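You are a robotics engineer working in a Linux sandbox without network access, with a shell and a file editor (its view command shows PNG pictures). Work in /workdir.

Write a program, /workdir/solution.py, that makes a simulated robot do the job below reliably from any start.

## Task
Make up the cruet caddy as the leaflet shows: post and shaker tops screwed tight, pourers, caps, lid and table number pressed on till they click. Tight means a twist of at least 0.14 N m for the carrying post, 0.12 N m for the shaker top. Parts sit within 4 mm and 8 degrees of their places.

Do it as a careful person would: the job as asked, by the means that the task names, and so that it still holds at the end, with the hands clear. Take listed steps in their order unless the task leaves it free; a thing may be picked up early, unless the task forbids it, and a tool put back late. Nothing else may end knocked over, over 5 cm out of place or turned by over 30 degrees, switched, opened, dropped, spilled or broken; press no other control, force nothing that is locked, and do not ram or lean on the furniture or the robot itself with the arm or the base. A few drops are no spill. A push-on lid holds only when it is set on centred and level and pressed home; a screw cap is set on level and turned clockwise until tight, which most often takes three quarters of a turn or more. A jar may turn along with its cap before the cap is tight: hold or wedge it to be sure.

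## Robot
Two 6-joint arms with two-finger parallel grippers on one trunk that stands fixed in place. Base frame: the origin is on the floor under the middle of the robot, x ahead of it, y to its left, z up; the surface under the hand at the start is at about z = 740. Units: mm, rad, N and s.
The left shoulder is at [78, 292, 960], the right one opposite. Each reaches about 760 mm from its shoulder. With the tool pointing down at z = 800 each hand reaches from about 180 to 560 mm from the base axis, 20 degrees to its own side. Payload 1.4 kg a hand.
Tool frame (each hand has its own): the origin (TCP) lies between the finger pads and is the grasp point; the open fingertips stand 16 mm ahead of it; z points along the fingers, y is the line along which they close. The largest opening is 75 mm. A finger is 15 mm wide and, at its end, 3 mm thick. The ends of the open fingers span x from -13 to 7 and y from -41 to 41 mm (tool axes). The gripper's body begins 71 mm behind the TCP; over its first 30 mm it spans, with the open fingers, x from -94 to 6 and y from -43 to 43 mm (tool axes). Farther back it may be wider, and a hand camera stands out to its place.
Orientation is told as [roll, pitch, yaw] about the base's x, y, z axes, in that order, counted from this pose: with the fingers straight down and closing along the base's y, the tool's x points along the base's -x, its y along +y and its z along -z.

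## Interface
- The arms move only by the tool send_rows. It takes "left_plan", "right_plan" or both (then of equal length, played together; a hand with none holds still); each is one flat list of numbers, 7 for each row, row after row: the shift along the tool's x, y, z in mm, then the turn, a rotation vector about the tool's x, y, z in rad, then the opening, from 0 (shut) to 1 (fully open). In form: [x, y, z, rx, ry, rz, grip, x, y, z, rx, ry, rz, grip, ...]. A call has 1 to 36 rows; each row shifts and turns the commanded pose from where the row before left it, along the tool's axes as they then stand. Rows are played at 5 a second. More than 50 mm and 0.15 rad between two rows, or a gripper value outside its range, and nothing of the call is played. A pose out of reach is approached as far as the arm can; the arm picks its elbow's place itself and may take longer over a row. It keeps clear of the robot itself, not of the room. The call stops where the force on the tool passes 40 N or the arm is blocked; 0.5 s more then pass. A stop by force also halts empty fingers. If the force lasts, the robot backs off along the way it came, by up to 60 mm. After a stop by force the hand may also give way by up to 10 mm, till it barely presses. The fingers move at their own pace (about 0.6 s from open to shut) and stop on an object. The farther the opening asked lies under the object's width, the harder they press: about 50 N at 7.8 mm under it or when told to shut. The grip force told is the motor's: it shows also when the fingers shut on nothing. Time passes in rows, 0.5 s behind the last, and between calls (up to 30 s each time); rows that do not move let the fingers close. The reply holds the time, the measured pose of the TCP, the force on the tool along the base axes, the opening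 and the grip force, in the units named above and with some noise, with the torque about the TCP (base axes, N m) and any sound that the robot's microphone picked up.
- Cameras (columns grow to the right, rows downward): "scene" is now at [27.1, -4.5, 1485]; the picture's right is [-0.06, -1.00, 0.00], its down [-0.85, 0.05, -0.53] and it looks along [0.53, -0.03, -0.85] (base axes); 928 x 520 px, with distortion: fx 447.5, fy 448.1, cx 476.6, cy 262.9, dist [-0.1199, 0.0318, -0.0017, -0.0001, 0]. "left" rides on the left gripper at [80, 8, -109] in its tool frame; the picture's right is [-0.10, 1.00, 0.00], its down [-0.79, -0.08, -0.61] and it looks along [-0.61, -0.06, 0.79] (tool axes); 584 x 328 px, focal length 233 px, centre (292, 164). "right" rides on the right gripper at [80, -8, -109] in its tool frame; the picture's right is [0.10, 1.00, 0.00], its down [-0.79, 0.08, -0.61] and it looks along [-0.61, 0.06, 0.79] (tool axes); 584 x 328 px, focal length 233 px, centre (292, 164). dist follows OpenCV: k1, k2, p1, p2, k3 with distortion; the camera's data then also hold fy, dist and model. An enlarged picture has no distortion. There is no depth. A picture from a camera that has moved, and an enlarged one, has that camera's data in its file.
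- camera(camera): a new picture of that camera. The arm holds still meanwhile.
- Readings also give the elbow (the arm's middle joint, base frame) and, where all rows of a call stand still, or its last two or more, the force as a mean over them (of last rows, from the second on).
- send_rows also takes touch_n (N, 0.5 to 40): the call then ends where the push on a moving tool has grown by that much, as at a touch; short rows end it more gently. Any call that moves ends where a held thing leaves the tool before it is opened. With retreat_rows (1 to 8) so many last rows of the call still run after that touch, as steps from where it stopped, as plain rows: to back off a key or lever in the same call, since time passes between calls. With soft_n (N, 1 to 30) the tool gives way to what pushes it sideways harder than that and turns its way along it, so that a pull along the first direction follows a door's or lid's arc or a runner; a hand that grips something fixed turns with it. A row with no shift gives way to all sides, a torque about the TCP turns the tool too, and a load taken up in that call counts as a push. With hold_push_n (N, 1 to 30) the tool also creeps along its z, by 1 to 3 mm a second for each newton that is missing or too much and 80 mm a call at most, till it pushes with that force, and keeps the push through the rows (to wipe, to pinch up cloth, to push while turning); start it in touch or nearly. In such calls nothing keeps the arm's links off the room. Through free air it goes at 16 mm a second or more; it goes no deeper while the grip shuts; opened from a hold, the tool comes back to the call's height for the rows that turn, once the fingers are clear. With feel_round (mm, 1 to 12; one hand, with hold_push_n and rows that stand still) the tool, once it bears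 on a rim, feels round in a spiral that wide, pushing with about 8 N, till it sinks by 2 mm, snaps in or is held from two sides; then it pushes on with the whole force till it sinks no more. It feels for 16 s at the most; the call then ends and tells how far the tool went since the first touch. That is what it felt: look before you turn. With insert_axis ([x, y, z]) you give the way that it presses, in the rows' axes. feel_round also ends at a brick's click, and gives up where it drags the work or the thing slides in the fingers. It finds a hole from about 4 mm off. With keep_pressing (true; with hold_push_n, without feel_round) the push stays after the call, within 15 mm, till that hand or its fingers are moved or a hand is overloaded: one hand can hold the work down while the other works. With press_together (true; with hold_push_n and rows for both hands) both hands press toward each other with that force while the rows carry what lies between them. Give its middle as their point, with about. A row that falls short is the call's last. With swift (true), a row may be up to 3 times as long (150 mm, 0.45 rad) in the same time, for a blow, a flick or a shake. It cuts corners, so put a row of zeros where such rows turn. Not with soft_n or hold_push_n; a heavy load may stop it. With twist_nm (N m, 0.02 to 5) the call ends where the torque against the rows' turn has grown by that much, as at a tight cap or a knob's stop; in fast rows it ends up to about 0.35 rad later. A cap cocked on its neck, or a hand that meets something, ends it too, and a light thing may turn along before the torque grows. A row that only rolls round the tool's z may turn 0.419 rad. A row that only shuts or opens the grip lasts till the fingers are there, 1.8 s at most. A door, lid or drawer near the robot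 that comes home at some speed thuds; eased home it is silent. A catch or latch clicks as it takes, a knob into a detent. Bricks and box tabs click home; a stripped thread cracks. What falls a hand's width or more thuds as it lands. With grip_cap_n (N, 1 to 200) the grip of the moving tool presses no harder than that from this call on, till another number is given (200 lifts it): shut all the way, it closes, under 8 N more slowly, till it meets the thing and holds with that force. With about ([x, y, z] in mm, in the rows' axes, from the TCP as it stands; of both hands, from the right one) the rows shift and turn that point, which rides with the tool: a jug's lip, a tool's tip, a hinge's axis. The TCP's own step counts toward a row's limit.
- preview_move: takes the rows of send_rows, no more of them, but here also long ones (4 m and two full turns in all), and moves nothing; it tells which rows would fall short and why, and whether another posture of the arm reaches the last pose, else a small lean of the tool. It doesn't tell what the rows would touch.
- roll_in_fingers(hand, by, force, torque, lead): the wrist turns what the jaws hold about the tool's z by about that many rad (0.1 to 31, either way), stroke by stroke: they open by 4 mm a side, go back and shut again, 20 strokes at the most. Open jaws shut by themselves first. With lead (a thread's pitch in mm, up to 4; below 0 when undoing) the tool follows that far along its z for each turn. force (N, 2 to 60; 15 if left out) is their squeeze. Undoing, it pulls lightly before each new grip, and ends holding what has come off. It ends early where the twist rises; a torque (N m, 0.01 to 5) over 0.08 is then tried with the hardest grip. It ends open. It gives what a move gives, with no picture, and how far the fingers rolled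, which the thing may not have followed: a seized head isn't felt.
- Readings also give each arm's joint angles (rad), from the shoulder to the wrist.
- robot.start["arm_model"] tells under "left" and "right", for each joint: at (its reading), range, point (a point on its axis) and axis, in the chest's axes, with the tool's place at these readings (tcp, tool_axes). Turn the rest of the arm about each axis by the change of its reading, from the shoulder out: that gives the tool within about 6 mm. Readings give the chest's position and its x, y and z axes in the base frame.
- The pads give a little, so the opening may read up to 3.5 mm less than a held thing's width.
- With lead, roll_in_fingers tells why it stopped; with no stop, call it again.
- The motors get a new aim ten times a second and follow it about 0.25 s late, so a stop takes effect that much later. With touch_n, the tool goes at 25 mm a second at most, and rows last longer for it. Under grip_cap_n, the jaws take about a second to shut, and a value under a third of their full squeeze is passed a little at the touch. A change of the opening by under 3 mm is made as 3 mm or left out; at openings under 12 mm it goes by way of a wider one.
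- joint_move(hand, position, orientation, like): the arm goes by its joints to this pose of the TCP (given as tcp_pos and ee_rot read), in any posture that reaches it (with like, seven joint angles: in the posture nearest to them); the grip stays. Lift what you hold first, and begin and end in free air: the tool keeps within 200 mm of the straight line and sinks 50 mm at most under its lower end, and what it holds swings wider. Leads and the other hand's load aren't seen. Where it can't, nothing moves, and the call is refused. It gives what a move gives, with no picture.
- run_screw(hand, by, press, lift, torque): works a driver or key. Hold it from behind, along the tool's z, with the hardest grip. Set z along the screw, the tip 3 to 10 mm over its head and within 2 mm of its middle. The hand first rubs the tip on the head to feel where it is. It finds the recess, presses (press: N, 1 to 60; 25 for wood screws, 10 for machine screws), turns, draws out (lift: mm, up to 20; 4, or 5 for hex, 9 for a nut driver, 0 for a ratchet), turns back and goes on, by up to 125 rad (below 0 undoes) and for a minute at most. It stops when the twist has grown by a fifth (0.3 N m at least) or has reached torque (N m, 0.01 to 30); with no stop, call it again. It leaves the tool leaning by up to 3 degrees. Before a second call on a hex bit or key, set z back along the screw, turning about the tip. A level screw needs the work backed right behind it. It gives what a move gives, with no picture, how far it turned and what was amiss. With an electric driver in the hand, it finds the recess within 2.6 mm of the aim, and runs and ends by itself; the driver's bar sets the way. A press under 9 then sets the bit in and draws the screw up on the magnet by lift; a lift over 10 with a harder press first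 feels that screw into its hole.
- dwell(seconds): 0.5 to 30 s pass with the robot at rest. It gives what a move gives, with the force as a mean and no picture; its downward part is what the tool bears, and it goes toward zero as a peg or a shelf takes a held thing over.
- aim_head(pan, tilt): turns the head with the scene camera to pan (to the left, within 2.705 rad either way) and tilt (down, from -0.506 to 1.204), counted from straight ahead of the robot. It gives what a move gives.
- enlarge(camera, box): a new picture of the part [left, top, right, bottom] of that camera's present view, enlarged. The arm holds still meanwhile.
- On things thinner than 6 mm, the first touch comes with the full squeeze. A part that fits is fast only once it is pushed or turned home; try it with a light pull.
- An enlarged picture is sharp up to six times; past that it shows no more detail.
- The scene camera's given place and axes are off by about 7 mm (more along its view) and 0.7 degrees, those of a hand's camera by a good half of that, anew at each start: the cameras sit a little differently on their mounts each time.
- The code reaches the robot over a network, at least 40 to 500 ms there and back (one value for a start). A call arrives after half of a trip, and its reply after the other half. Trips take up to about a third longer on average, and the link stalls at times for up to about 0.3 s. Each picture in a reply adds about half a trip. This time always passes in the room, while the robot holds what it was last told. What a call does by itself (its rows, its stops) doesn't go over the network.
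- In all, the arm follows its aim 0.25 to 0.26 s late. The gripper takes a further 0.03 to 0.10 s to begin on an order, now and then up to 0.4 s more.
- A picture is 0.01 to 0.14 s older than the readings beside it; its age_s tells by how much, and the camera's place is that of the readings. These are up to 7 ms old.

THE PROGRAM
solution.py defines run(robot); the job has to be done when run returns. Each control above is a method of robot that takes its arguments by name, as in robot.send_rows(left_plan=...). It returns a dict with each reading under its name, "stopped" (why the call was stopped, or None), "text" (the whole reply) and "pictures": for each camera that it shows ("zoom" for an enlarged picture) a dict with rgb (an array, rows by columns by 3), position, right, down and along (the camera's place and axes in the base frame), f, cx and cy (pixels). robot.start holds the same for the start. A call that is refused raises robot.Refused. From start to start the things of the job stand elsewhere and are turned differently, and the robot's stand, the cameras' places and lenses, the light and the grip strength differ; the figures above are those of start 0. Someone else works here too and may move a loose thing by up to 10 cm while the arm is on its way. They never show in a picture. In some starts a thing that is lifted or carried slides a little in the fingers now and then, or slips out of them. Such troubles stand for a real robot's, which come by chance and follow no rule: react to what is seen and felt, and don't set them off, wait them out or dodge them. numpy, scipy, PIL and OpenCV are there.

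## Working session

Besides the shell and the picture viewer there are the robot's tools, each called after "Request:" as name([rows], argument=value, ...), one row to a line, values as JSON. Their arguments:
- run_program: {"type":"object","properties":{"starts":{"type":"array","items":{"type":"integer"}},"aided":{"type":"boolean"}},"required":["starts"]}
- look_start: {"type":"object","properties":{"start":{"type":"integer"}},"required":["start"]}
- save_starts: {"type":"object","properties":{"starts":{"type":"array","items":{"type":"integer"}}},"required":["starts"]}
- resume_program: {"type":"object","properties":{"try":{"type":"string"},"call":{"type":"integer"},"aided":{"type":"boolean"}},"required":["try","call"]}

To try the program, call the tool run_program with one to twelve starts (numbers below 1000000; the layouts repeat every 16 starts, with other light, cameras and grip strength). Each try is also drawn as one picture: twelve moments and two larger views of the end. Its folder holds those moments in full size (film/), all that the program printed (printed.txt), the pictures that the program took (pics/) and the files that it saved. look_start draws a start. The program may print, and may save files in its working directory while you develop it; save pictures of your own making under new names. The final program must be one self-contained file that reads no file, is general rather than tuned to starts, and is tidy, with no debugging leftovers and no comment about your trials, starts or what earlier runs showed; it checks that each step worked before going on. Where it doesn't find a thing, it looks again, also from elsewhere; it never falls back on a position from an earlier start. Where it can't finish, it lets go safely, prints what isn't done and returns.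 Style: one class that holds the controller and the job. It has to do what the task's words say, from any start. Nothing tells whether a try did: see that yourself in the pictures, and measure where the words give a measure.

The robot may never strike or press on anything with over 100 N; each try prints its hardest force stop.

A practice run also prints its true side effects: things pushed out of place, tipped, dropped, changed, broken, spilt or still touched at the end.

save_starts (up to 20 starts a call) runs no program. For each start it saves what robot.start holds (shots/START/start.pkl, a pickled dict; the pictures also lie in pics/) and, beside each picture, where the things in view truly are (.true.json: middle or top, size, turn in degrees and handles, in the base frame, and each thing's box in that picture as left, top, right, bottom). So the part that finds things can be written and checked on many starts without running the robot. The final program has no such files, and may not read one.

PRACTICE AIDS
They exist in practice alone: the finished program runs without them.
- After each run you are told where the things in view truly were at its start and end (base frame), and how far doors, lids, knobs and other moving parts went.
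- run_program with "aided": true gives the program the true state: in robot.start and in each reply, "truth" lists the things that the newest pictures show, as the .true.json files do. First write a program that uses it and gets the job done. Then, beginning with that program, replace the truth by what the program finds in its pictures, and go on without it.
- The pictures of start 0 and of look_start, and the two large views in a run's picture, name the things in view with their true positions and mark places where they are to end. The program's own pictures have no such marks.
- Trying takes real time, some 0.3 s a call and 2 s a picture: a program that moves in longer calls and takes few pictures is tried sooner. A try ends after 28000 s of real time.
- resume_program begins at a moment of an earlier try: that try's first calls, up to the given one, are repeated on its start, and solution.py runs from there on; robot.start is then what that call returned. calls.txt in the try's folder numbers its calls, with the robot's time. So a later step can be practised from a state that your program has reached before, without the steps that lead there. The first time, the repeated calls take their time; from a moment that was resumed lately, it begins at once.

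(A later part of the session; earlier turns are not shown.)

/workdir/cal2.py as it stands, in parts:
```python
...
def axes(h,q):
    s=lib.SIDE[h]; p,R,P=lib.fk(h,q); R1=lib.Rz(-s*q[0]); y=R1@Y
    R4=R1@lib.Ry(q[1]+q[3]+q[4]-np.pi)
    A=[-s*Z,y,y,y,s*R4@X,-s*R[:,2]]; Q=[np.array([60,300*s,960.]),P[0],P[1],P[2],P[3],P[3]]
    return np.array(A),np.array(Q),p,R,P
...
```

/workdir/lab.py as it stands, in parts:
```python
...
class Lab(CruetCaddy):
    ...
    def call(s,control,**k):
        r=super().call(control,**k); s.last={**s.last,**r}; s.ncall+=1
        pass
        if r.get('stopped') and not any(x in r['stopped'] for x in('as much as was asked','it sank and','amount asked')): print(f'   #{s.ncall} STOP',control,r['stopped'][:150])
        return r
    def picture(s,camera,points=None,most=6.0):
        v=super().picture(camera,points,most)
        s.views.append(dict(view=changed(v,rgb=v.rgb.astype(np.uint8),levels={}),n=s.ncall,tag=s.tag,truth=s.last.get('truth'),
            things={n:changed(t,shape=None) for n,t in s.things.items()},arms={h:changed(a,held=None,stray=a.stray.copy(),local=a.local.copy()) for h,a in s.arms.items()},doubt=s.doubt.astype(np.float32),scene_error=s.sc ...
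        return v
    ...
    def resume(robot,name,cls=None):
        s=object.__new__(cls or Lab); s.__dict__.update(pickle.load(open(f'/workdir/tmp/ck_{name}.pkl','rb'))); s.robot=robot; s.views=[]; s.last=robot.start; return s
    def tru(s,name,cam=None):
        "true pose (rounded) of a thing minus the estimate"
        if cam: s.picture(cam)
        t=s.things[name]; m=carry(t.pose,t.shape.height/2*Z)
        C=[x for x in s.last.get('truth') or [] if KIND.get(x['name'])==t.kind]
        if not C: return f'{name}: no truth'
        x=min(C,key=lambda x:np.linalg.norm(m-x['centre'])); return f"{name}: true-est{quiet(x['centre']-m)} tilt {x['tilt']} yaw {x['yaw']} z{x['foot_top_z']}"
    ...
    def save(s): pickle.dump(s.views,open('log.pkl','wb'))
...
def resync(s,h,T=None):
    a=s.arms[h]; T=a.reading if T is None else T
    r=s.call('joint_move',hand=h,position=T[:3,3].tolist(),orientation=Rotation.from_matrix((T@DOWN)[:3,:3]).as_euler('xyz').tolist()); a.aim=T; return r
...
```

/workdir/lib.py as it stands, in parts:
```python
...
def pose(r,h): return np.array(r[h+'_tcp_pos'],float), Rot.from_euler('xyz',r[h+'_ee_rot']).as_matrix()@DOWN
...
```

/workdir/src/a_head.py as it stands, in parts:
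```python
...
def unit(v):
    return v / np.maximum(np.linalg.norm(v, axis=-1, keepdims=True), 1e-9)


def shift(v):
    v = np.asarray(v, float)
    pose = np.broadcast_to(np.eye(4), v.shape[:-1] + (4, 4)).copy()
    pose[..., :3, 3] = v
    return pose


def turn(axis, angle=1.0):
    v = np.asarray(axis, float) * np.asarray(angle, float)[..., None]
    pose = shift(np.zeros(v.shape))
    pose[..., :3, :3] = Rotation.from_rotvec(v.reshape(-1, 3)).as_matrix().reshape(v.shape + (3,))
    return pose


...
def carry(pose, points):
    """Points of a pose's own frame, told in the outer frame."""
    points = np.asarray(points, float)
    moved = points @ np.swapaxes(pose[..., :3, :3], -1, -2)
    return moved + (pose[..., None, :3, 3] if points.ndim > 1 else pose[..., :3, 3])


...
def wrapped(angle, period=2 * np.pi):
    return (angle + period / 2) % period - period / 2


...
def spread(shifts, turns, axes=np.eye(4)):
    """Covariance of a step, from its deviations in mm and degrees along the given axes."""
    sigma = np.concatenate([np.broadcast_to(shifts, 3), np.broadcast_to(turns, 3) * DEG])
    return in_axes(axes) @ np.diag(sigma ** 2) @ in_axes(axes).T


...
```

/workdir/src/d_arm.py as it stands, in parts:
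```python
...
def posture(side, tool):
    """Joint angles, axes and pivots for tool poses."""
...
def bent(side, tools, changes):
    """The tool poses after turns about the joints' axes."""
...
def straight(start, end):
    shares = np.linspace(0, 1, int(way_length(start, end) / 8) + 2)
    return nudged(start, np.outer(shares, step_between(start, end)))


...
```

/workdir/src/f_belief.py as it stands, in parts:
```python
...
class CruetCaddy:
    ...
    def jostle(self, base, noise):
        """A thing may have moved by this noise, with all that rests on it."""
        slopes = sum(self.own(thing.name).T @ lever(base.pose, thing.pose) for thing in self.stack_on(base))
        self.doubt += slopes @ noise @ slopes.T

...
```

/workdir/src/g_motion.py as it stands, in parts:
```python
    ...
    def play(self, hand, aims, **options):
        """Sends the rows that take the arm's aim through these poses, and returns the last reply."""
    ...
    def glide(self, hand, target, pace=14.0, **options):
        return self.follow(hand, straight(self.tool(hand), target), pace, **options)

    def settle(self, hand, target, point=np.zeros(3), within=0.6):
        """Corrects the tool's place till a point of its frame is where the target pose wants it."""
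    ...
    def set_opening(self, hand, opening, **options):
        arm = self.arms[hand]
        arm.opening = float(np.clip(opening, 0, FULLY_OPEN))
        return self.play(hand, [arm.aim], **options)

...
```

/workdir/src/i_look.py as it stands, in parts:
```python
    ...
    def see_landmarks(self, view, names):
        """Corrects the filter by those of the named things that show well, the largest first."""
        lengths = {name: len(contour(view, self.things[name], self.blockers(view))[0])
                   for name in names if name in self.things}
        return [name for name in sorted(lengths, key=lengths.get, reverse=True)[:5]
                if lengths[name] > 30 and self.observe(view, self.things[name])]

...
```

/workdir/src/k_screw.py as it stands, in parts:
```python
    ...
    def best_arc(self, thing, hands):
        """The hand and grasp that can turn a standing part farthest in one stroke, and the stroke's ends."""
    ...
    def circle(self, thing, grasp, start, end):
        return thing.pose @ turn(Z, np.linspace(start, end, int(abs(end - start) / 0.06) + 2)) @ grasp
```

Request:
resume_program(try="033_start0", call=530, aided=true)

```text
start 0: the program ran to its end; ended at 905 s after 65 calls; force stops 0; side effects: none; picture: runs/034_start0/film.png
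truly, at the start (base frame, mm): cruet caddy block middle [440.0, 117.0, 761.0], turned -3.0 degrees; ceramic oil cruet middle [513.0, 350.0, 796.0], turned -136.0 degrees; ceramic vinegar cruet middle [651.0, 146.0, 796.0], turned 83.0 degrees; salt shaker middle [507.0, 520.0, 771.0], turned -100.0 degrees; pepper shaker middle [668.0, 269.0, 771.0], turned -124.0 degrees; toothpick pot middle [326.0, 256.0, 774.0], turned 72.0 degrees; napkin pack middle [679.0, 76.0, 782.0], turned -168.0 degrees; tapas menu middle [675.0, -120.0, 806.0], turned -117.0 degrees; carrying post middle [557.0, -383.0, 818.0], turned -91.0 degrees; table number middle [333.0, -435.0, 752.0], turned 167.0 degrees; steel pourer middle [480.0, -51.0, 751.0], turned -61.0 degrees; pourer cap middle [489.0, -239.0, 747.0], turned 79.0 degrees; steel pourer middle [662.0, -255.0, 751.0], turned 69.0 degrees; pourer cap middle [344.0, -281.0, 747.0], turned 25.0 degrees; shaker top middle [517.0, 242.0, 749.0], turned -98.0 degrees; shaker top middle [339.0, 440.0, 749.0], turned 41.0 degrees
truly, at the end (base frame, mm): cruet caddy block middle [437.0, 117.0, 761.0], turned -2.0 degrees; ceramic oil cruet middle [364.0, 127.0, 808.0], turned -162.0 degrees; ceramic vinegar cruet middle [514.0, 121.0, 808.0], turned 67.0 degrees; salt shaker middle [359.0, 65.0, 783.0], turned 170.0 degrees; pepper shaker middle [509.0, 60.0, 783.0], turned -73.0 degrees; toothpick pot middle [436.0, 62.0, 786.0], turned -149.0 degrees; napkin pack middle [380.0, 180.0, 794.0], turned 176.0 degrees; tapas menu middle [498.0, 176.0, 814.0], turned 178.0 degrees; carrying post middle [438.0, 125.0, 844.0], turned -32.0 degrees; table number middle [438.0, 125.0, 919.0], turned -102.0 degrees; steel pourer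 middle [480.0, -51.0, 751.0], turned -61.0 degrees; pourer cap middle [489.0, -239.0, 747.0], turned 79.0 degrees; steel pourer middle [662.0, -255.0, 751.0], turned 69.0 degrees; pourer cap middle [344.0, -281.0, 747.0], turned 25.0 degrees; shaker top middle [359.0, 65.0, 811.0], turned 82.0 degrees; shaker top middle [339.0, 440.0, 749.0], turned 41.0 degrees
4.5 -59.6  84.4] F[-3.6, 3.6, 12.2] M[0.03, -0.05, 0.07] w34.0 g50.3 taken
     top 1: true-est[ 1.3 -0.9  0.5] tilt 0 yaw 64.0 z[808.0, 826.0] salt: true-est[ 1.5 -1.3 -0.5] tilt 0 yaw -135.0 z[752.0, 814.0]
  #540 stroke at[-78.2 -55.4  83.5] F[2.3, -1.4, 12.7] M[-0.02, 0.03, 0.09] w34.0 g50.4 taken
     top 1: true-est[ 0.3 -0.9 -0.5] tilt 0 yaw -11.0 z[807.0, 825.0] salt: true-est[ 1.5 -0.3 -0.5] tilt 0 yaw -136.0 z[752.0, 814.0]
  #549 stroke at[-74.4 -59.3  85.6] F[2.5, -3.7, 15.1] M[-0.03, 0.1, 0.11] w34.0 g50.0 taken
     top 1: true-est[ 1.2 -0.2 -1.5] tilt 0 yaw -86.0 z[806.0, 824.0] salt: true-est[ 1.4 -0.5 -0.5] tilt 0 yaw -138.0 z[752.0, 814.0]
  #551 stroke at[-78.4 -54.3  84.8] F[1.4, -1.5, 13.2] M[0.0, -0.05, 0.1] w34.0 g50.3 taken
     top 1: true-est[ 0.2 -0.2 -1.5] tilt 0 yaw -161.0 z[806.0, 824.0] salt: true-est[ 0.4 -0.5 -0.5] tilt 0 yaw -139.0 z[752.0, 814.0]
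  #559 stroke at[-74.4 -58.9  85.4] F[3.3, -2.5, 12.1] M[0.09, -0.04, 0.06] w34.0 g49.9 taken
     top 1: true-est[ 1.  -0.3 -2.6] tilt 0 yaw 125.0 z[805.0, 823.0] salt: true-est[ 1.2 -0.7 -0.6] tilt 0 yaw -140.0 z[752.0, 814.0]
  #561 stroke at[-77.9 -54.2  84.6] F[1.2, -2.1, 9.6] M[0.02, -0.16, 0.01] w34.0 g49.9 taken
     top 1: true-est[ 1.  -0.3 -2.6] tilt 0 yaw 50.0 z[804.0, 823.0] salt: true-est[ 1.2 -0.7 -0.6] tilt 0 yaw -141.0 z[752.0, 814.0]
  #568 stroke at[-74.3 -59.2  85.4] F[4.1, -4.4, 13.5] M[0.05, 0.01, 0.08] w34.0 g50.6 taken
     top 1: true-est[ 0.9 -0.4 -3.7] tilt 0 yaw -25.0 z[804.0, 822.0] salt: true-est[ 1.1 -1.7 -0.7] tilt 0 yaw -143.0 z[752.0, 814.0]
  #570 stroke at[-78.7 -54.8  84.9] F[2.2, -1.9, 9.9] M[0.06, -0.13, 0.05] w34.0 g49.7 taken
     top 1: true-est[ 0.9 -0.4 -4.7] tilt 0 yaw -100.0 z[803.0, 821.0] salt: true-est[ 1.1 -0.7 -0.7] tilt 0 yaw -145.0 z[752.0, 814.0]
  #578 stroke at[-75.4 -60.2  83.4] F[2.5, 4.7, 15.6] M[0.16, -0.17, 0.08] w34.0 g50.2 taken
     top 1: true-est[ 0.9 -1.4 -4.7] tilt 0 yaw -174.0 z[803.0, 821.0] salt: true-est[ 1.1 -1.7 -0.7] tilt 0 yaw -146.0 z[752.0, 814.0]
  #580 stroke at[-83.1 -53.2  80. ] F[3.9, -1.7, 22.2] M[0.15, -0.15, 0.2] w34.0 g49.8 taken
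     top 1: true-est[-2.1 -0.4 -5.7] tilt 0 yaw 111.0 z[802.0, 820.0] salt: true-est[-1.9 -1.7 -0.7] tilt 0 yaw -161.0 z[752.0, 814.0]
  #592 stroke at[-72.8 -59.3  88.8] F[7.1, -6.1, 6.5] M[0.03, 0.08, -0.01] w34.0 g49.5 taken
     top 1: true-est[-2.1 -0.3 -5.7] tilt 1 yaw 82.0 z[802.0, 821.0] salt: true-est[-1.9 -0.6 -0.7] tilt 1 yaw 170.0 z[752.0, 814.0]
595 905.0
```

```bash
cd /workdir
cat > solution.py <<'EOF'
import sys; sys.path.insert(0,'/workdir')
from lab import *
def leads(side,tools,point,force,moment):
    arm=posture(side,tools); return COMPLIANCE*(np.cross(arm.axes,carry(tools,point)[...,None,:]-arm.pivots)@force+arm.axes@moment)
def run(robot):
    s=Lab.resume(robot,'top set'); s.verbose=False; t=s.things['top 1']; t.pose=shift(-1*Z)@t.pose; h='left'; a=s.arms[h]
    m=s.best_arc(t,[h]); s.call('dwell',seconds=.5); resync(s,h); a.opening=47; mid=(m.start+m.end)/2
    def yaws():
        s.picture('scene'); T=s.last['truth']; g=lambda n:min([x for x in T if x['name']==n],key=lambda x:np.linalg.norm(x['centre']-t.pose[:3,3])); u,v=g('shaker top'),g('salt shaker')
        return f"rel{wrapped(u['yaw']-v['yaw'],360):.0f} salt{v['yaw']:.0f} tilt{v['tilt']}"
    try:
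        for P,F,M in [(10,0,0),(20,0,0),(10,5,0),(10,0,450),(15,5,400),(15,0,800)]:
            s.jostle(s.things['salt'],spread([1,1,0],0)); s.see_landmarks(s.picture(h),['block','salt']); T=s.circle(t,m.grasp,mid+.4,mid)[0]; s.glide(h,T); s.settle(h,T,within=1); s.set_opening(h,0)
            d=unit((s.things['block'].pose[:3,3]-t.pose[:3,3])*[1,1,0]); d=unit(T[:3,1]*np.sign(T[:3,1]@d)); f=-P*Z+F*d; mo=M*np.cross(Z,d); A=[]; o=[]
            for k in range(3): s.play(h,straight(a.aim,bent(1,a.reading,leads(1,a.reading,8*Z,f,mo)*(k+2)/4))[1:])
            print((P,F,M),s.last[h+'_torque'],yaws()); c=carry(a.reading,8*Z); R=a.reading
            for k in range(1,7):
                Rk=shift(c)@turn(R[:3,2],.12*k)@shift(-c)@R; s.play(h,[bent(1,Rk,leads(1,Rk,8*Z,f,mo))]); o.append(round(-np.dot(s.last[h+'_torque'],R[:3,2]),2))
            print('    ',o,s.last[h+'_force'],yaws(),s.last.get('heard',''),s.tru('block')[:30])
            s.play(h,straight(a.aim,a.reading)[1:]); s.set_opening(h,50)
    finally: s.save(); print(s.ncall,s.last['clock'])
EOF
```

```text
(no output)
```

Request:
resume_program(try="034_start0", call=595, aided=true)

```text
start 0: the program ran to its end; ended at 1000 s after 106 calls; force stops 0; side effects: none; picture: runs/035_start0/film.png
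truly, at the start (base frame, mm): cruet caddy block middle [440.0, 117.0, 761.0], turned -3.0 degrees; ceramic oil cruet middle [513.0, 350.0, 796.0], turned -136.0 degrees; ceramic vinegar cruet middle [651.0, 146.0, 796.0], turned 83.0 degrees; salt shaker middle [507.0, 520.0, 771.0], turned -100.0 degrees; pepper shaker middle [668.0, 269.0, 771.0], turned -124.0 degrees; toothpick pot middle [326.0, 256.0, 774.0], turned 72.0 degrees; napkin pack middle [679.0, 76.0, 782.0], turned -168.0 degrees; tapas menu middle [675.0, -120.0, 806.0], turned -117.0 degrees; carrying post middle [557.0, -383.0, 818.0], turned -91.0 degrees; table number middle [333.0, -435.0, 752.0], turned 167.0 degrees; steel pourer middle [480.0, -51.0, 751.0], turned -61.0 degrees; pourer cap middle [489.0, -239.0, 747.0], turned 79.0 degrees; steel pourer middle [662.0, -255.0, 751.0], turned 69.0 degrees; pourer cap middle [344.0, -281.0, 747.0], turned 25.0 degrees; shaker top middle [517.0, 242.0, 749.0], turned -98.0 degrees; shaker top middle [339.0, 440.0, 749.0], turned 41.0 degrees
truly, at the end (base frame, mm): cruet caddy block middle [437.0, 117.0, 761.0], turned -2.0 degrees; ceramic oil cruet middle [364.0, 127.0, 808.0], turned -162.0 degrees; ceramic vinegar cruet middle [514.0, 121.0, 808.0], turned 67.0 degrees; salt shaker middle [359.0, 65.0, 783.0], turned -34.0 degrees; pepper shaker middle [509.0, 60.0, 783.0], turned -73.0 degrees; toothpick pot middle [436.0, 62.0, 786.0], turned -149.0 degrees; napkin pack middle [380.0, 180.0, 794.0], turned 176.0 degrees; tapas menu middle [498.0, 176.0, 814.0], turned 178.0 degrees; carrying post middle [438.0, 125.0, 844.0], turned -32.0 degrees; steel pourer middle [480.0, -51.0, 751.0], turned -61.0 degrees; pourer cap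 middle [489.0, -239.0, 747.0], turned 79.0 degrees; steel pourer middle [662.0, -255.0, 751.0], turned 69.0 degrees; pourer cap middle [344.0, -281.0, 747.0], turned 25.0 degrees; shaker top middle [359.0, 65.0, 811.0], turned -122.0 degrees; toothpick pot lid middle [436.0, 62.0, 813.0], turned -48.0 degrees; card foot middle [673.0, -119.0, 750.0], turned -116.0 degrees
(10, 0, 0) [0.0, 0.16, -0.02] rel-88 salt170 tilt0
     [np.float64(0.22), np.float64(0.26), np.float64(0.15), np.float64(0.22), np.float64(0.25), np.float64(0.23)] [2.7, -1.3, 15.9] rel-88 salt130 tilt0  block: true-est[ 0.3 -0.3  6. 
(20, 0, 0) [-0.06, 0.07, 0.06] rel-87 salt130 tilt0
     [np.float64(0.21), np.float64(0.28), np.float64(0.26), np.float64(0.24), np.float64(0.29), np.float64(0.38)] [-0.9, 0.4, 27.8] rel-88 salt91 tilt0  block: true-est[0.2 0.1 6. ] t
(10, 5, 0) [-0.09, 0.01, -0.04] rel-87 salt92 tilt2
     [np.float64(0.21), np.float64(0.19), np.float64(0.21), np.float64(0.36), np.float64(0.33), np.float64(0.37)] [-1.8, -8.6, 16.6] rel-88 salt61 tilt3  block: true-est[ 0.2 -0.   6. 
(10, 0, 450) [0.3, -0.06, 0.03] rel-88 salt60 tilt0
     [np.float64(0.14), np.float64(0.23), np.float64(0.2), np.float64(0.14), np.float64(0.19), np.float64(0.26)] [3.4, -1.5, 13.2] rel-88 salt25 tilt0  block: true-est[-0.2 -0.2  6. 
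(15, 5, 400) [0.03, 0.02, -0.02] rel-88 salt26 tilt1
     [np.float64(0.18), np.float64(0.25), np.float64(0.23), np.float64(0.3), np.float64(0.47), np.float64(0.35)] [-3.4, -2.3, 20.1] rel-88 salt-1 tilt2  block: true-est[-0.   0.1  6. 
(15, 0, 800) [0.3, -0.18, 0.03] rel-88 salt-2 tilt0
     [np.float64(0.08), np.float64(0.18), np.float64(0.2), np.float64(0.3), np.float64(0.31), np.float64(0.24)] [3.0, 0.0, 21.4] rel-88 salt-34 tilt0  block: true-est[-0.1 -0.1  6. 
636 999.9
```

```bash
cd /workdir && ls && wc -l src/*.py *.py && cat src/a_head.py src/b_shapes.py src/b_table.py
```

```text
__pycache__
bak
cal1.py
cal2.py
dev.py
ed.py
feas.py
kin0.py
lab.py
lay.py
lib.py
mock.py
mont.py
pics
py
rect.py
rect2.py
rect3.py
refine.py
runs
shots
show.py
side.py
solution.py
src
start0
tmp
   100 src/a_head.py
    54 src/b_shapes.py
    46 src/b_table.py
   267 src/c_vision.py
   242 src/d_arm.py
    60 src/e_grasp.py
   203 src/f_belief.py
   154 src/g_motion.py
    88 src/h_plan.py
    31 src/i_look.py
    89 src/j_skills.py
    23 src/k_screw.py
    39 cal1.py
    27 cal2.py
    22 dev.py
     2 ed.py
    17 feas.py
    23 kin0.py
    86 lab.py
    26 lay.py
    63 lib.py
    36 mock.py
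    10 mont.py
    11 rect.py
    21 rect2.py
    26 rect3.py
    30 refine.py
    20 show.py
    23 side.py
    21 solution.py
  1860 total
"""Makes up the cruet caddy in the order of its leaflet, with two soft arms and three cameras."""
from itertools import product
from types import SimpleNamespace as Record

import cv2
import numpy as np
from scipy.ndimage import gaussian_filter1d, maximum_filter
from scipy.sparse.csgraph import dijkstra
from scipy.spatial import ConvexHull
from scipy.spatial.transform import Rotation

# ---------------------------------------------------------------------------------------------
# Poses: 4 x 4 matrices, in mm and rad. Most functions also take stacks of them.
# ---------------------------------------------------------------------------------------------
TABLE = 740.0
X, Y, Z = np.eye(3)
DEG = np.pi / 180
DOWN = np.diag([-1.0, 1.0, -1.0, 1.0])


def unit(v):
    return v / np.maximum(np.linalg.norm(v, axis=-1, keepdims=True), 1e-9)


def shift(v):
    v = np.asarray(v, float)
    pose = np.broadcast_to(np.eye(4), v.shape[:-1] + (4, 4)).copy()
    pose[..., :3, 3] = v
    return pose


def turn(axis, angle=1.0):
    v = np.asarray(axis, float) * np.asarray(angle, float)[..., None]
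    pose = shift(np.zeros(v.shape))
    pose[..., :3, :3] = Rotation.from_rotvec(v.reshape(-1, 3)).as_matrix().reshape(v.shape + (3,))
    return pose


def inverse(pose):
    back = pose.copy()
    back[..., :3, :3] = np.swapaxes(pose[..., :3, :3], -1, -2)
    back[..., :3, 3] = -np.einsum("...ji,...j->...i", pose[..., :3, :3], pose[..., :3, 3])
    return back


def carry(pose, points):
    """Points of a pose's own frame, told in the outer frame."""
    points = np.asarray(points, float)
    moved = points @ np.swapaxes(pose[..., :3, :3], -1, -2)
    return moved + (pose[..., None, :3, 3] if points.ndim > 1 else pose[..., :3, 3])


def nudged(pose, step):
    """The pose shifted by step[:3] and turned about its own origin by step[3:], in outer axes."""
    moved = turn(step[..., 3:]) @ pose
    moved[..., :3, 3] = pose[..., :3, 3] + step[..., :3]
    return moved


def step_between(start, end):
    """The step for which nudged(start, step) is end."""
    spin = end[..., :3, :3] @ np.swapaxes(start[..., :3, :3], -1, -2)
    spin = Rotation.from_matrix(spin.reshape(-1, 3, 3)).as_rotvec().reshape(spin.shape[:-1])
    return np.concatenate([end[..., :3, 3] - start[..., :3, 3], spin], -1)


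def angle_between(a, b):
    return np.arccos(np.clip(np.sum(unit(a) * unit(b), -1), -1, 1))


def heading(v):
    return np.arctan2(v[..., 1], v[..., 0])


def wrapped(angle, period=2 * np.pi):
    return (angle + period / 2) % period - period / 2


def lever(start, end):
    """Maps a step of one pose to the step of another that is fixed to it."""
    matrix = np.eye(6)
    matrix[:3, 3:] = np.cross(np.eye(3), end[:3, 3] - start[:3, 3]).T
    return matrix


def in_axes(pose):
    """Maps a step told in a pose's own axes to the outer axes."""
    return np.kron(np.eye(2), pose[:3, :3])


def spread(shifts, turns, axes=np.eye(4)):
    """Covariance of a step, from its deviations in mm and degrees along the given axes."""
    sigma = np.concatenate([np.broadcast_to(shifts, 3), np.broadcast_to(turns, 3) * DEG])
    return in_axes(axes) @ np.diag(sigma ** 2) @ in_axes(axes).T


def changed(record, **fields):
    return Record(**{**vars(record), **fields})


# ---------------------------------------------------------------------------------------------
# The parts. Each has its origin in the middle of its underside and z up, as it stands at the end.
# ---------------------------------------------------------------------------------------------
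def box_corners(low, high):
    return np.array([(x, y, z) for x in (low[0], high[0]) for y in (low[1], high[1])
                     for z in (low[2], high[2])], float)


def box_lines(low, high):
    corners = box_corners(low, high)
    return [(corners[i], corners[i | bit]) for i in range(8) for bit in (1, 2, 4) if not i & bit]


def level_frame(x, y, z, length, width):
    lines = box_lines((x - length / 2, y - width / 2, z), (x + length / 2, y + width / 2, z + 1))
    return [(start, end) for start, end in lines if start[2] == end[2] == z]


def centred_box(length, width, height):
    return (-length / 2, -width / 2, 0), (length / 2, width / 2, height)


def make_shape(profile=(), creases=(), boxes=(), hulls=(), rings=(), lines=(), colour=None, spots=None):
    """A profile of (radius, height) turned about z, boxes and convex hulls, and the edges that show.

    Creases are circles round z, rings level circles elsewhere; spots are points that show the colour.
    """
    profile = np.array(profile, float).reshape(-1, 2)
    solids = [box_corners(*box) for box in boxes] + [np.array(hull, float) for hull in hulls]
    rim = np.concatenate(solids + [np.c_[profile[:, :1] * way[:2], profile[:, 1]] for way in (X, -X, Y, -Y)])
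    middle = (rim.min(0) + rim.max(0)) / 2
    return Record(
        cones=np.hstack([profile[:-1], profile[1:]]), boxes=np.array(boxes, float),
        hulls=[np.unique(ConvexHull(solid).equations.round(6), axis=0) for solid in solids],
        rings=[(0, 0, z, radius) for radius, z in creases] + list(rings),
        lines=[np.array(line, float) for line in lines], colour=colour, spots=spots, rim=rim,
        middle=middle, radius=np.linalg.norm(rim - middle, axis=1).max(), height=rim[:, 2].max())


def turned_shape(profile, creases, colour, coloured, stripes=()):
    """A turned part; creases are indices of its profile, coloured is (radius, from, to)."""
    radius, low, high = coloured
    spots = [(radius * np.cos(2.4 * i), radius * np.sin(2.4 * i), z) for i, z in enumerate(np.linspace(low, high, 24))]
    stripes = [(np.max(profile, 0)[0] + 0.2, z) for z in stripes]
    return make_shape(profile, [profile[i] for i in creases] + stripes, colour=colour, spots=np.array(spots))


def box_shape(size, colour, lines=(), coloured=None, **more):
    box = centred_box(*size)
    low, high = np.array(coloured or box, float)
    spots = low + (high - low) * (0.1 + 0.8 * (np.outer(np.arange(48) + 0.5, [1 / 48, 0.618, 0.755]) % 1))
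    return make_shape(boxes=[box], lines=box_lines(*box) + list(lines), colour=colour, spots=spots, **more)


BLOCK_TOP = 30.0
CRUET = [(0, 0), (22.5, 0), (24.2, 2.3), (24.2, 66), (22.4, 75.4), (18.4, 82), (14.5, 88.4), (11.8, 95),
         (11.4, 108.3), (12.3, 109.3), (12.3, 111.1), (11.4, 112.1), (8, 112.1), (8, 90), (0, 90)]
CRUET_STRIPES = (34.1, 36.1, 56.3, 58.3)
SHAKER = [(0, 0), (16.5, 0), (18.05, 2.1), (18.05, 46), (17, 49.4), (13.6, 49.4), (13.6, 62.3), (11.4, 62.3),
          (11.4, 56), (0, 56)]
SHAKER_STRIPES = (24.2, 25.5, 42.7, 44)
SHAPES = {
    "block": box_shape((240, 164, BLOCK_TOP), "wood",
                       level_frame(-58.4, 61, BLOCK_TOP, 88, 24.6) + level_frame(57.6, 61, BLOCK_TOP, 92, 6),
                       rings=[(-75, 8, BLOCK_TOP, 25.6), (75, 8, BLOCK_TOP, 25.6), (-75, -54, BLOCK_TOP, 19.2),
                              (75, -54, BLOCK_TOP, 19.2), (0, -54, BLOCK_TOP, 17.2)]),
    "stand": box_shape((160, 80, 20), "white", level_frame(0, 0, 2, 160, 80),
                       rings=[(-50, 0, 20, 8.15), (0, 0, 20, 8.15), (55, 0, 20, 13.7)]),
    "holder": box_shape((100, 44, 22), "wood"),
    "leaflet": box_shape((430, 6, 320), "white"),
    "menu": box_shape((89.4, 3.6, 124.8), "red", [((-44.7, y, 99.7), (44.7, y, 99.7)) for y in (-1.8, 1.8)],
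                      ((-44.7, -1.8, 100), (44.7, 1.8, 124.8))),
    "napkins": box_shape((84.4, 22, 85), "white"),
    "oil": turned_shape(CRUET, (2, 10, 12), "green", (14, 10, 80), CRUET_STRIPES),
    "vinegar": turned_shape(CRUET, (2, 10, 12), "red", (14, 10, 80), CRUET_STRIPES),
    "salt": turned_shape(SHAKER, (2, 6, 7), "white", (11, 5, 50), SHAKER_STRIPES),
    "pepper": turned_shape(SHAKER, (2, 6, 7), "black", (11, 5, 50), SHAKER_STRIPES),
    "pot": turned_shape([(0, 0), (14.5, 0), (16, 2.6), (16, 45), (13, 45), (13, 54), (10.9, 54), (10, 54), (10, 68),
                         (0, 68)], (2, 3, 5), "yellow", (10, 5, 38), (21.8, 23, 38.5, 39.8)),
    "lid": turned_shape([(0, 0), (16, 0), (16, 25.6), (15.1, 25.6), (15.1, 29), (8, 30.5), (0, 31)], (1, 2, 4),
                        "blue", (10, 5, 27)),
    "top": turned_shape([(0, 0), (17.45, 0), (17.45, 12.2), (15.95, 15.9), (8, 17.8), (1, 18.3), (0, 18.3)],
                        (1, 2, 3, 5), "steel", (8, 14, 17)),
    "number": turned_shape([(0, 0), (16.1, 0), (16.1, 21.6), (13, 24.6), (0, 24.6)], (1, 2, 3), "white", (9, 15, 24)),
    "post": turned_shape([(0, 0), (12.5, 0), (12.5, 13), (6, 13.5), (6, 101), (7, 101), (13.95, 108), (13.95, 133),
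                          (10.4, 137.7), (3.5, 137.7), (3.5, 148), (0, 148)], (1, 2, 6, 7, 10), "wood", (8, 112, 134)),
    "pourer": turned_shape([(0, 0), (6.5, 0), (7.5, 1), (7.5, 10.5), (11.5, 10.5), (11.5, 20.2), (10.2, 21.4),
                            (4.4, 21.4), (3.05, 31.2), (2.75, 50.5), (0, 50.5)], (2, 4, 5, 9), "wood", (4, 1, 9)),
    "cap": turned_shape([(0, 0), (7.15, 0), (7.15, 16), (5, 18), (0, 18)], (1, 2, 3), "black", (4, 3, 15)),
}

# Where a turned part is gripped: its width there, how far behind the fingertips, and at which heights.
GRIPS = {
    "oil": (48, 14, (60, 50)), "vinegar": (48, 14, (60, 50)), "salt": (36, 10, (39, 34)), "pepper": (36, 10, (39, 34)),
    "pot": (32, 10, (37, 33)), "lid": (32, 10, (18, 22)), "top": (35, 7, (9.5, 12)), "number": (32, 9, (13, 16)),
    "post": (28, 13, (123,)), "pourer": (23, 7, (16,)), "cap": (14, 7, (9,)),
    "menu": (4, 14, (108, 90)), "napkins": (22, 14, (70, 58)),
}
```

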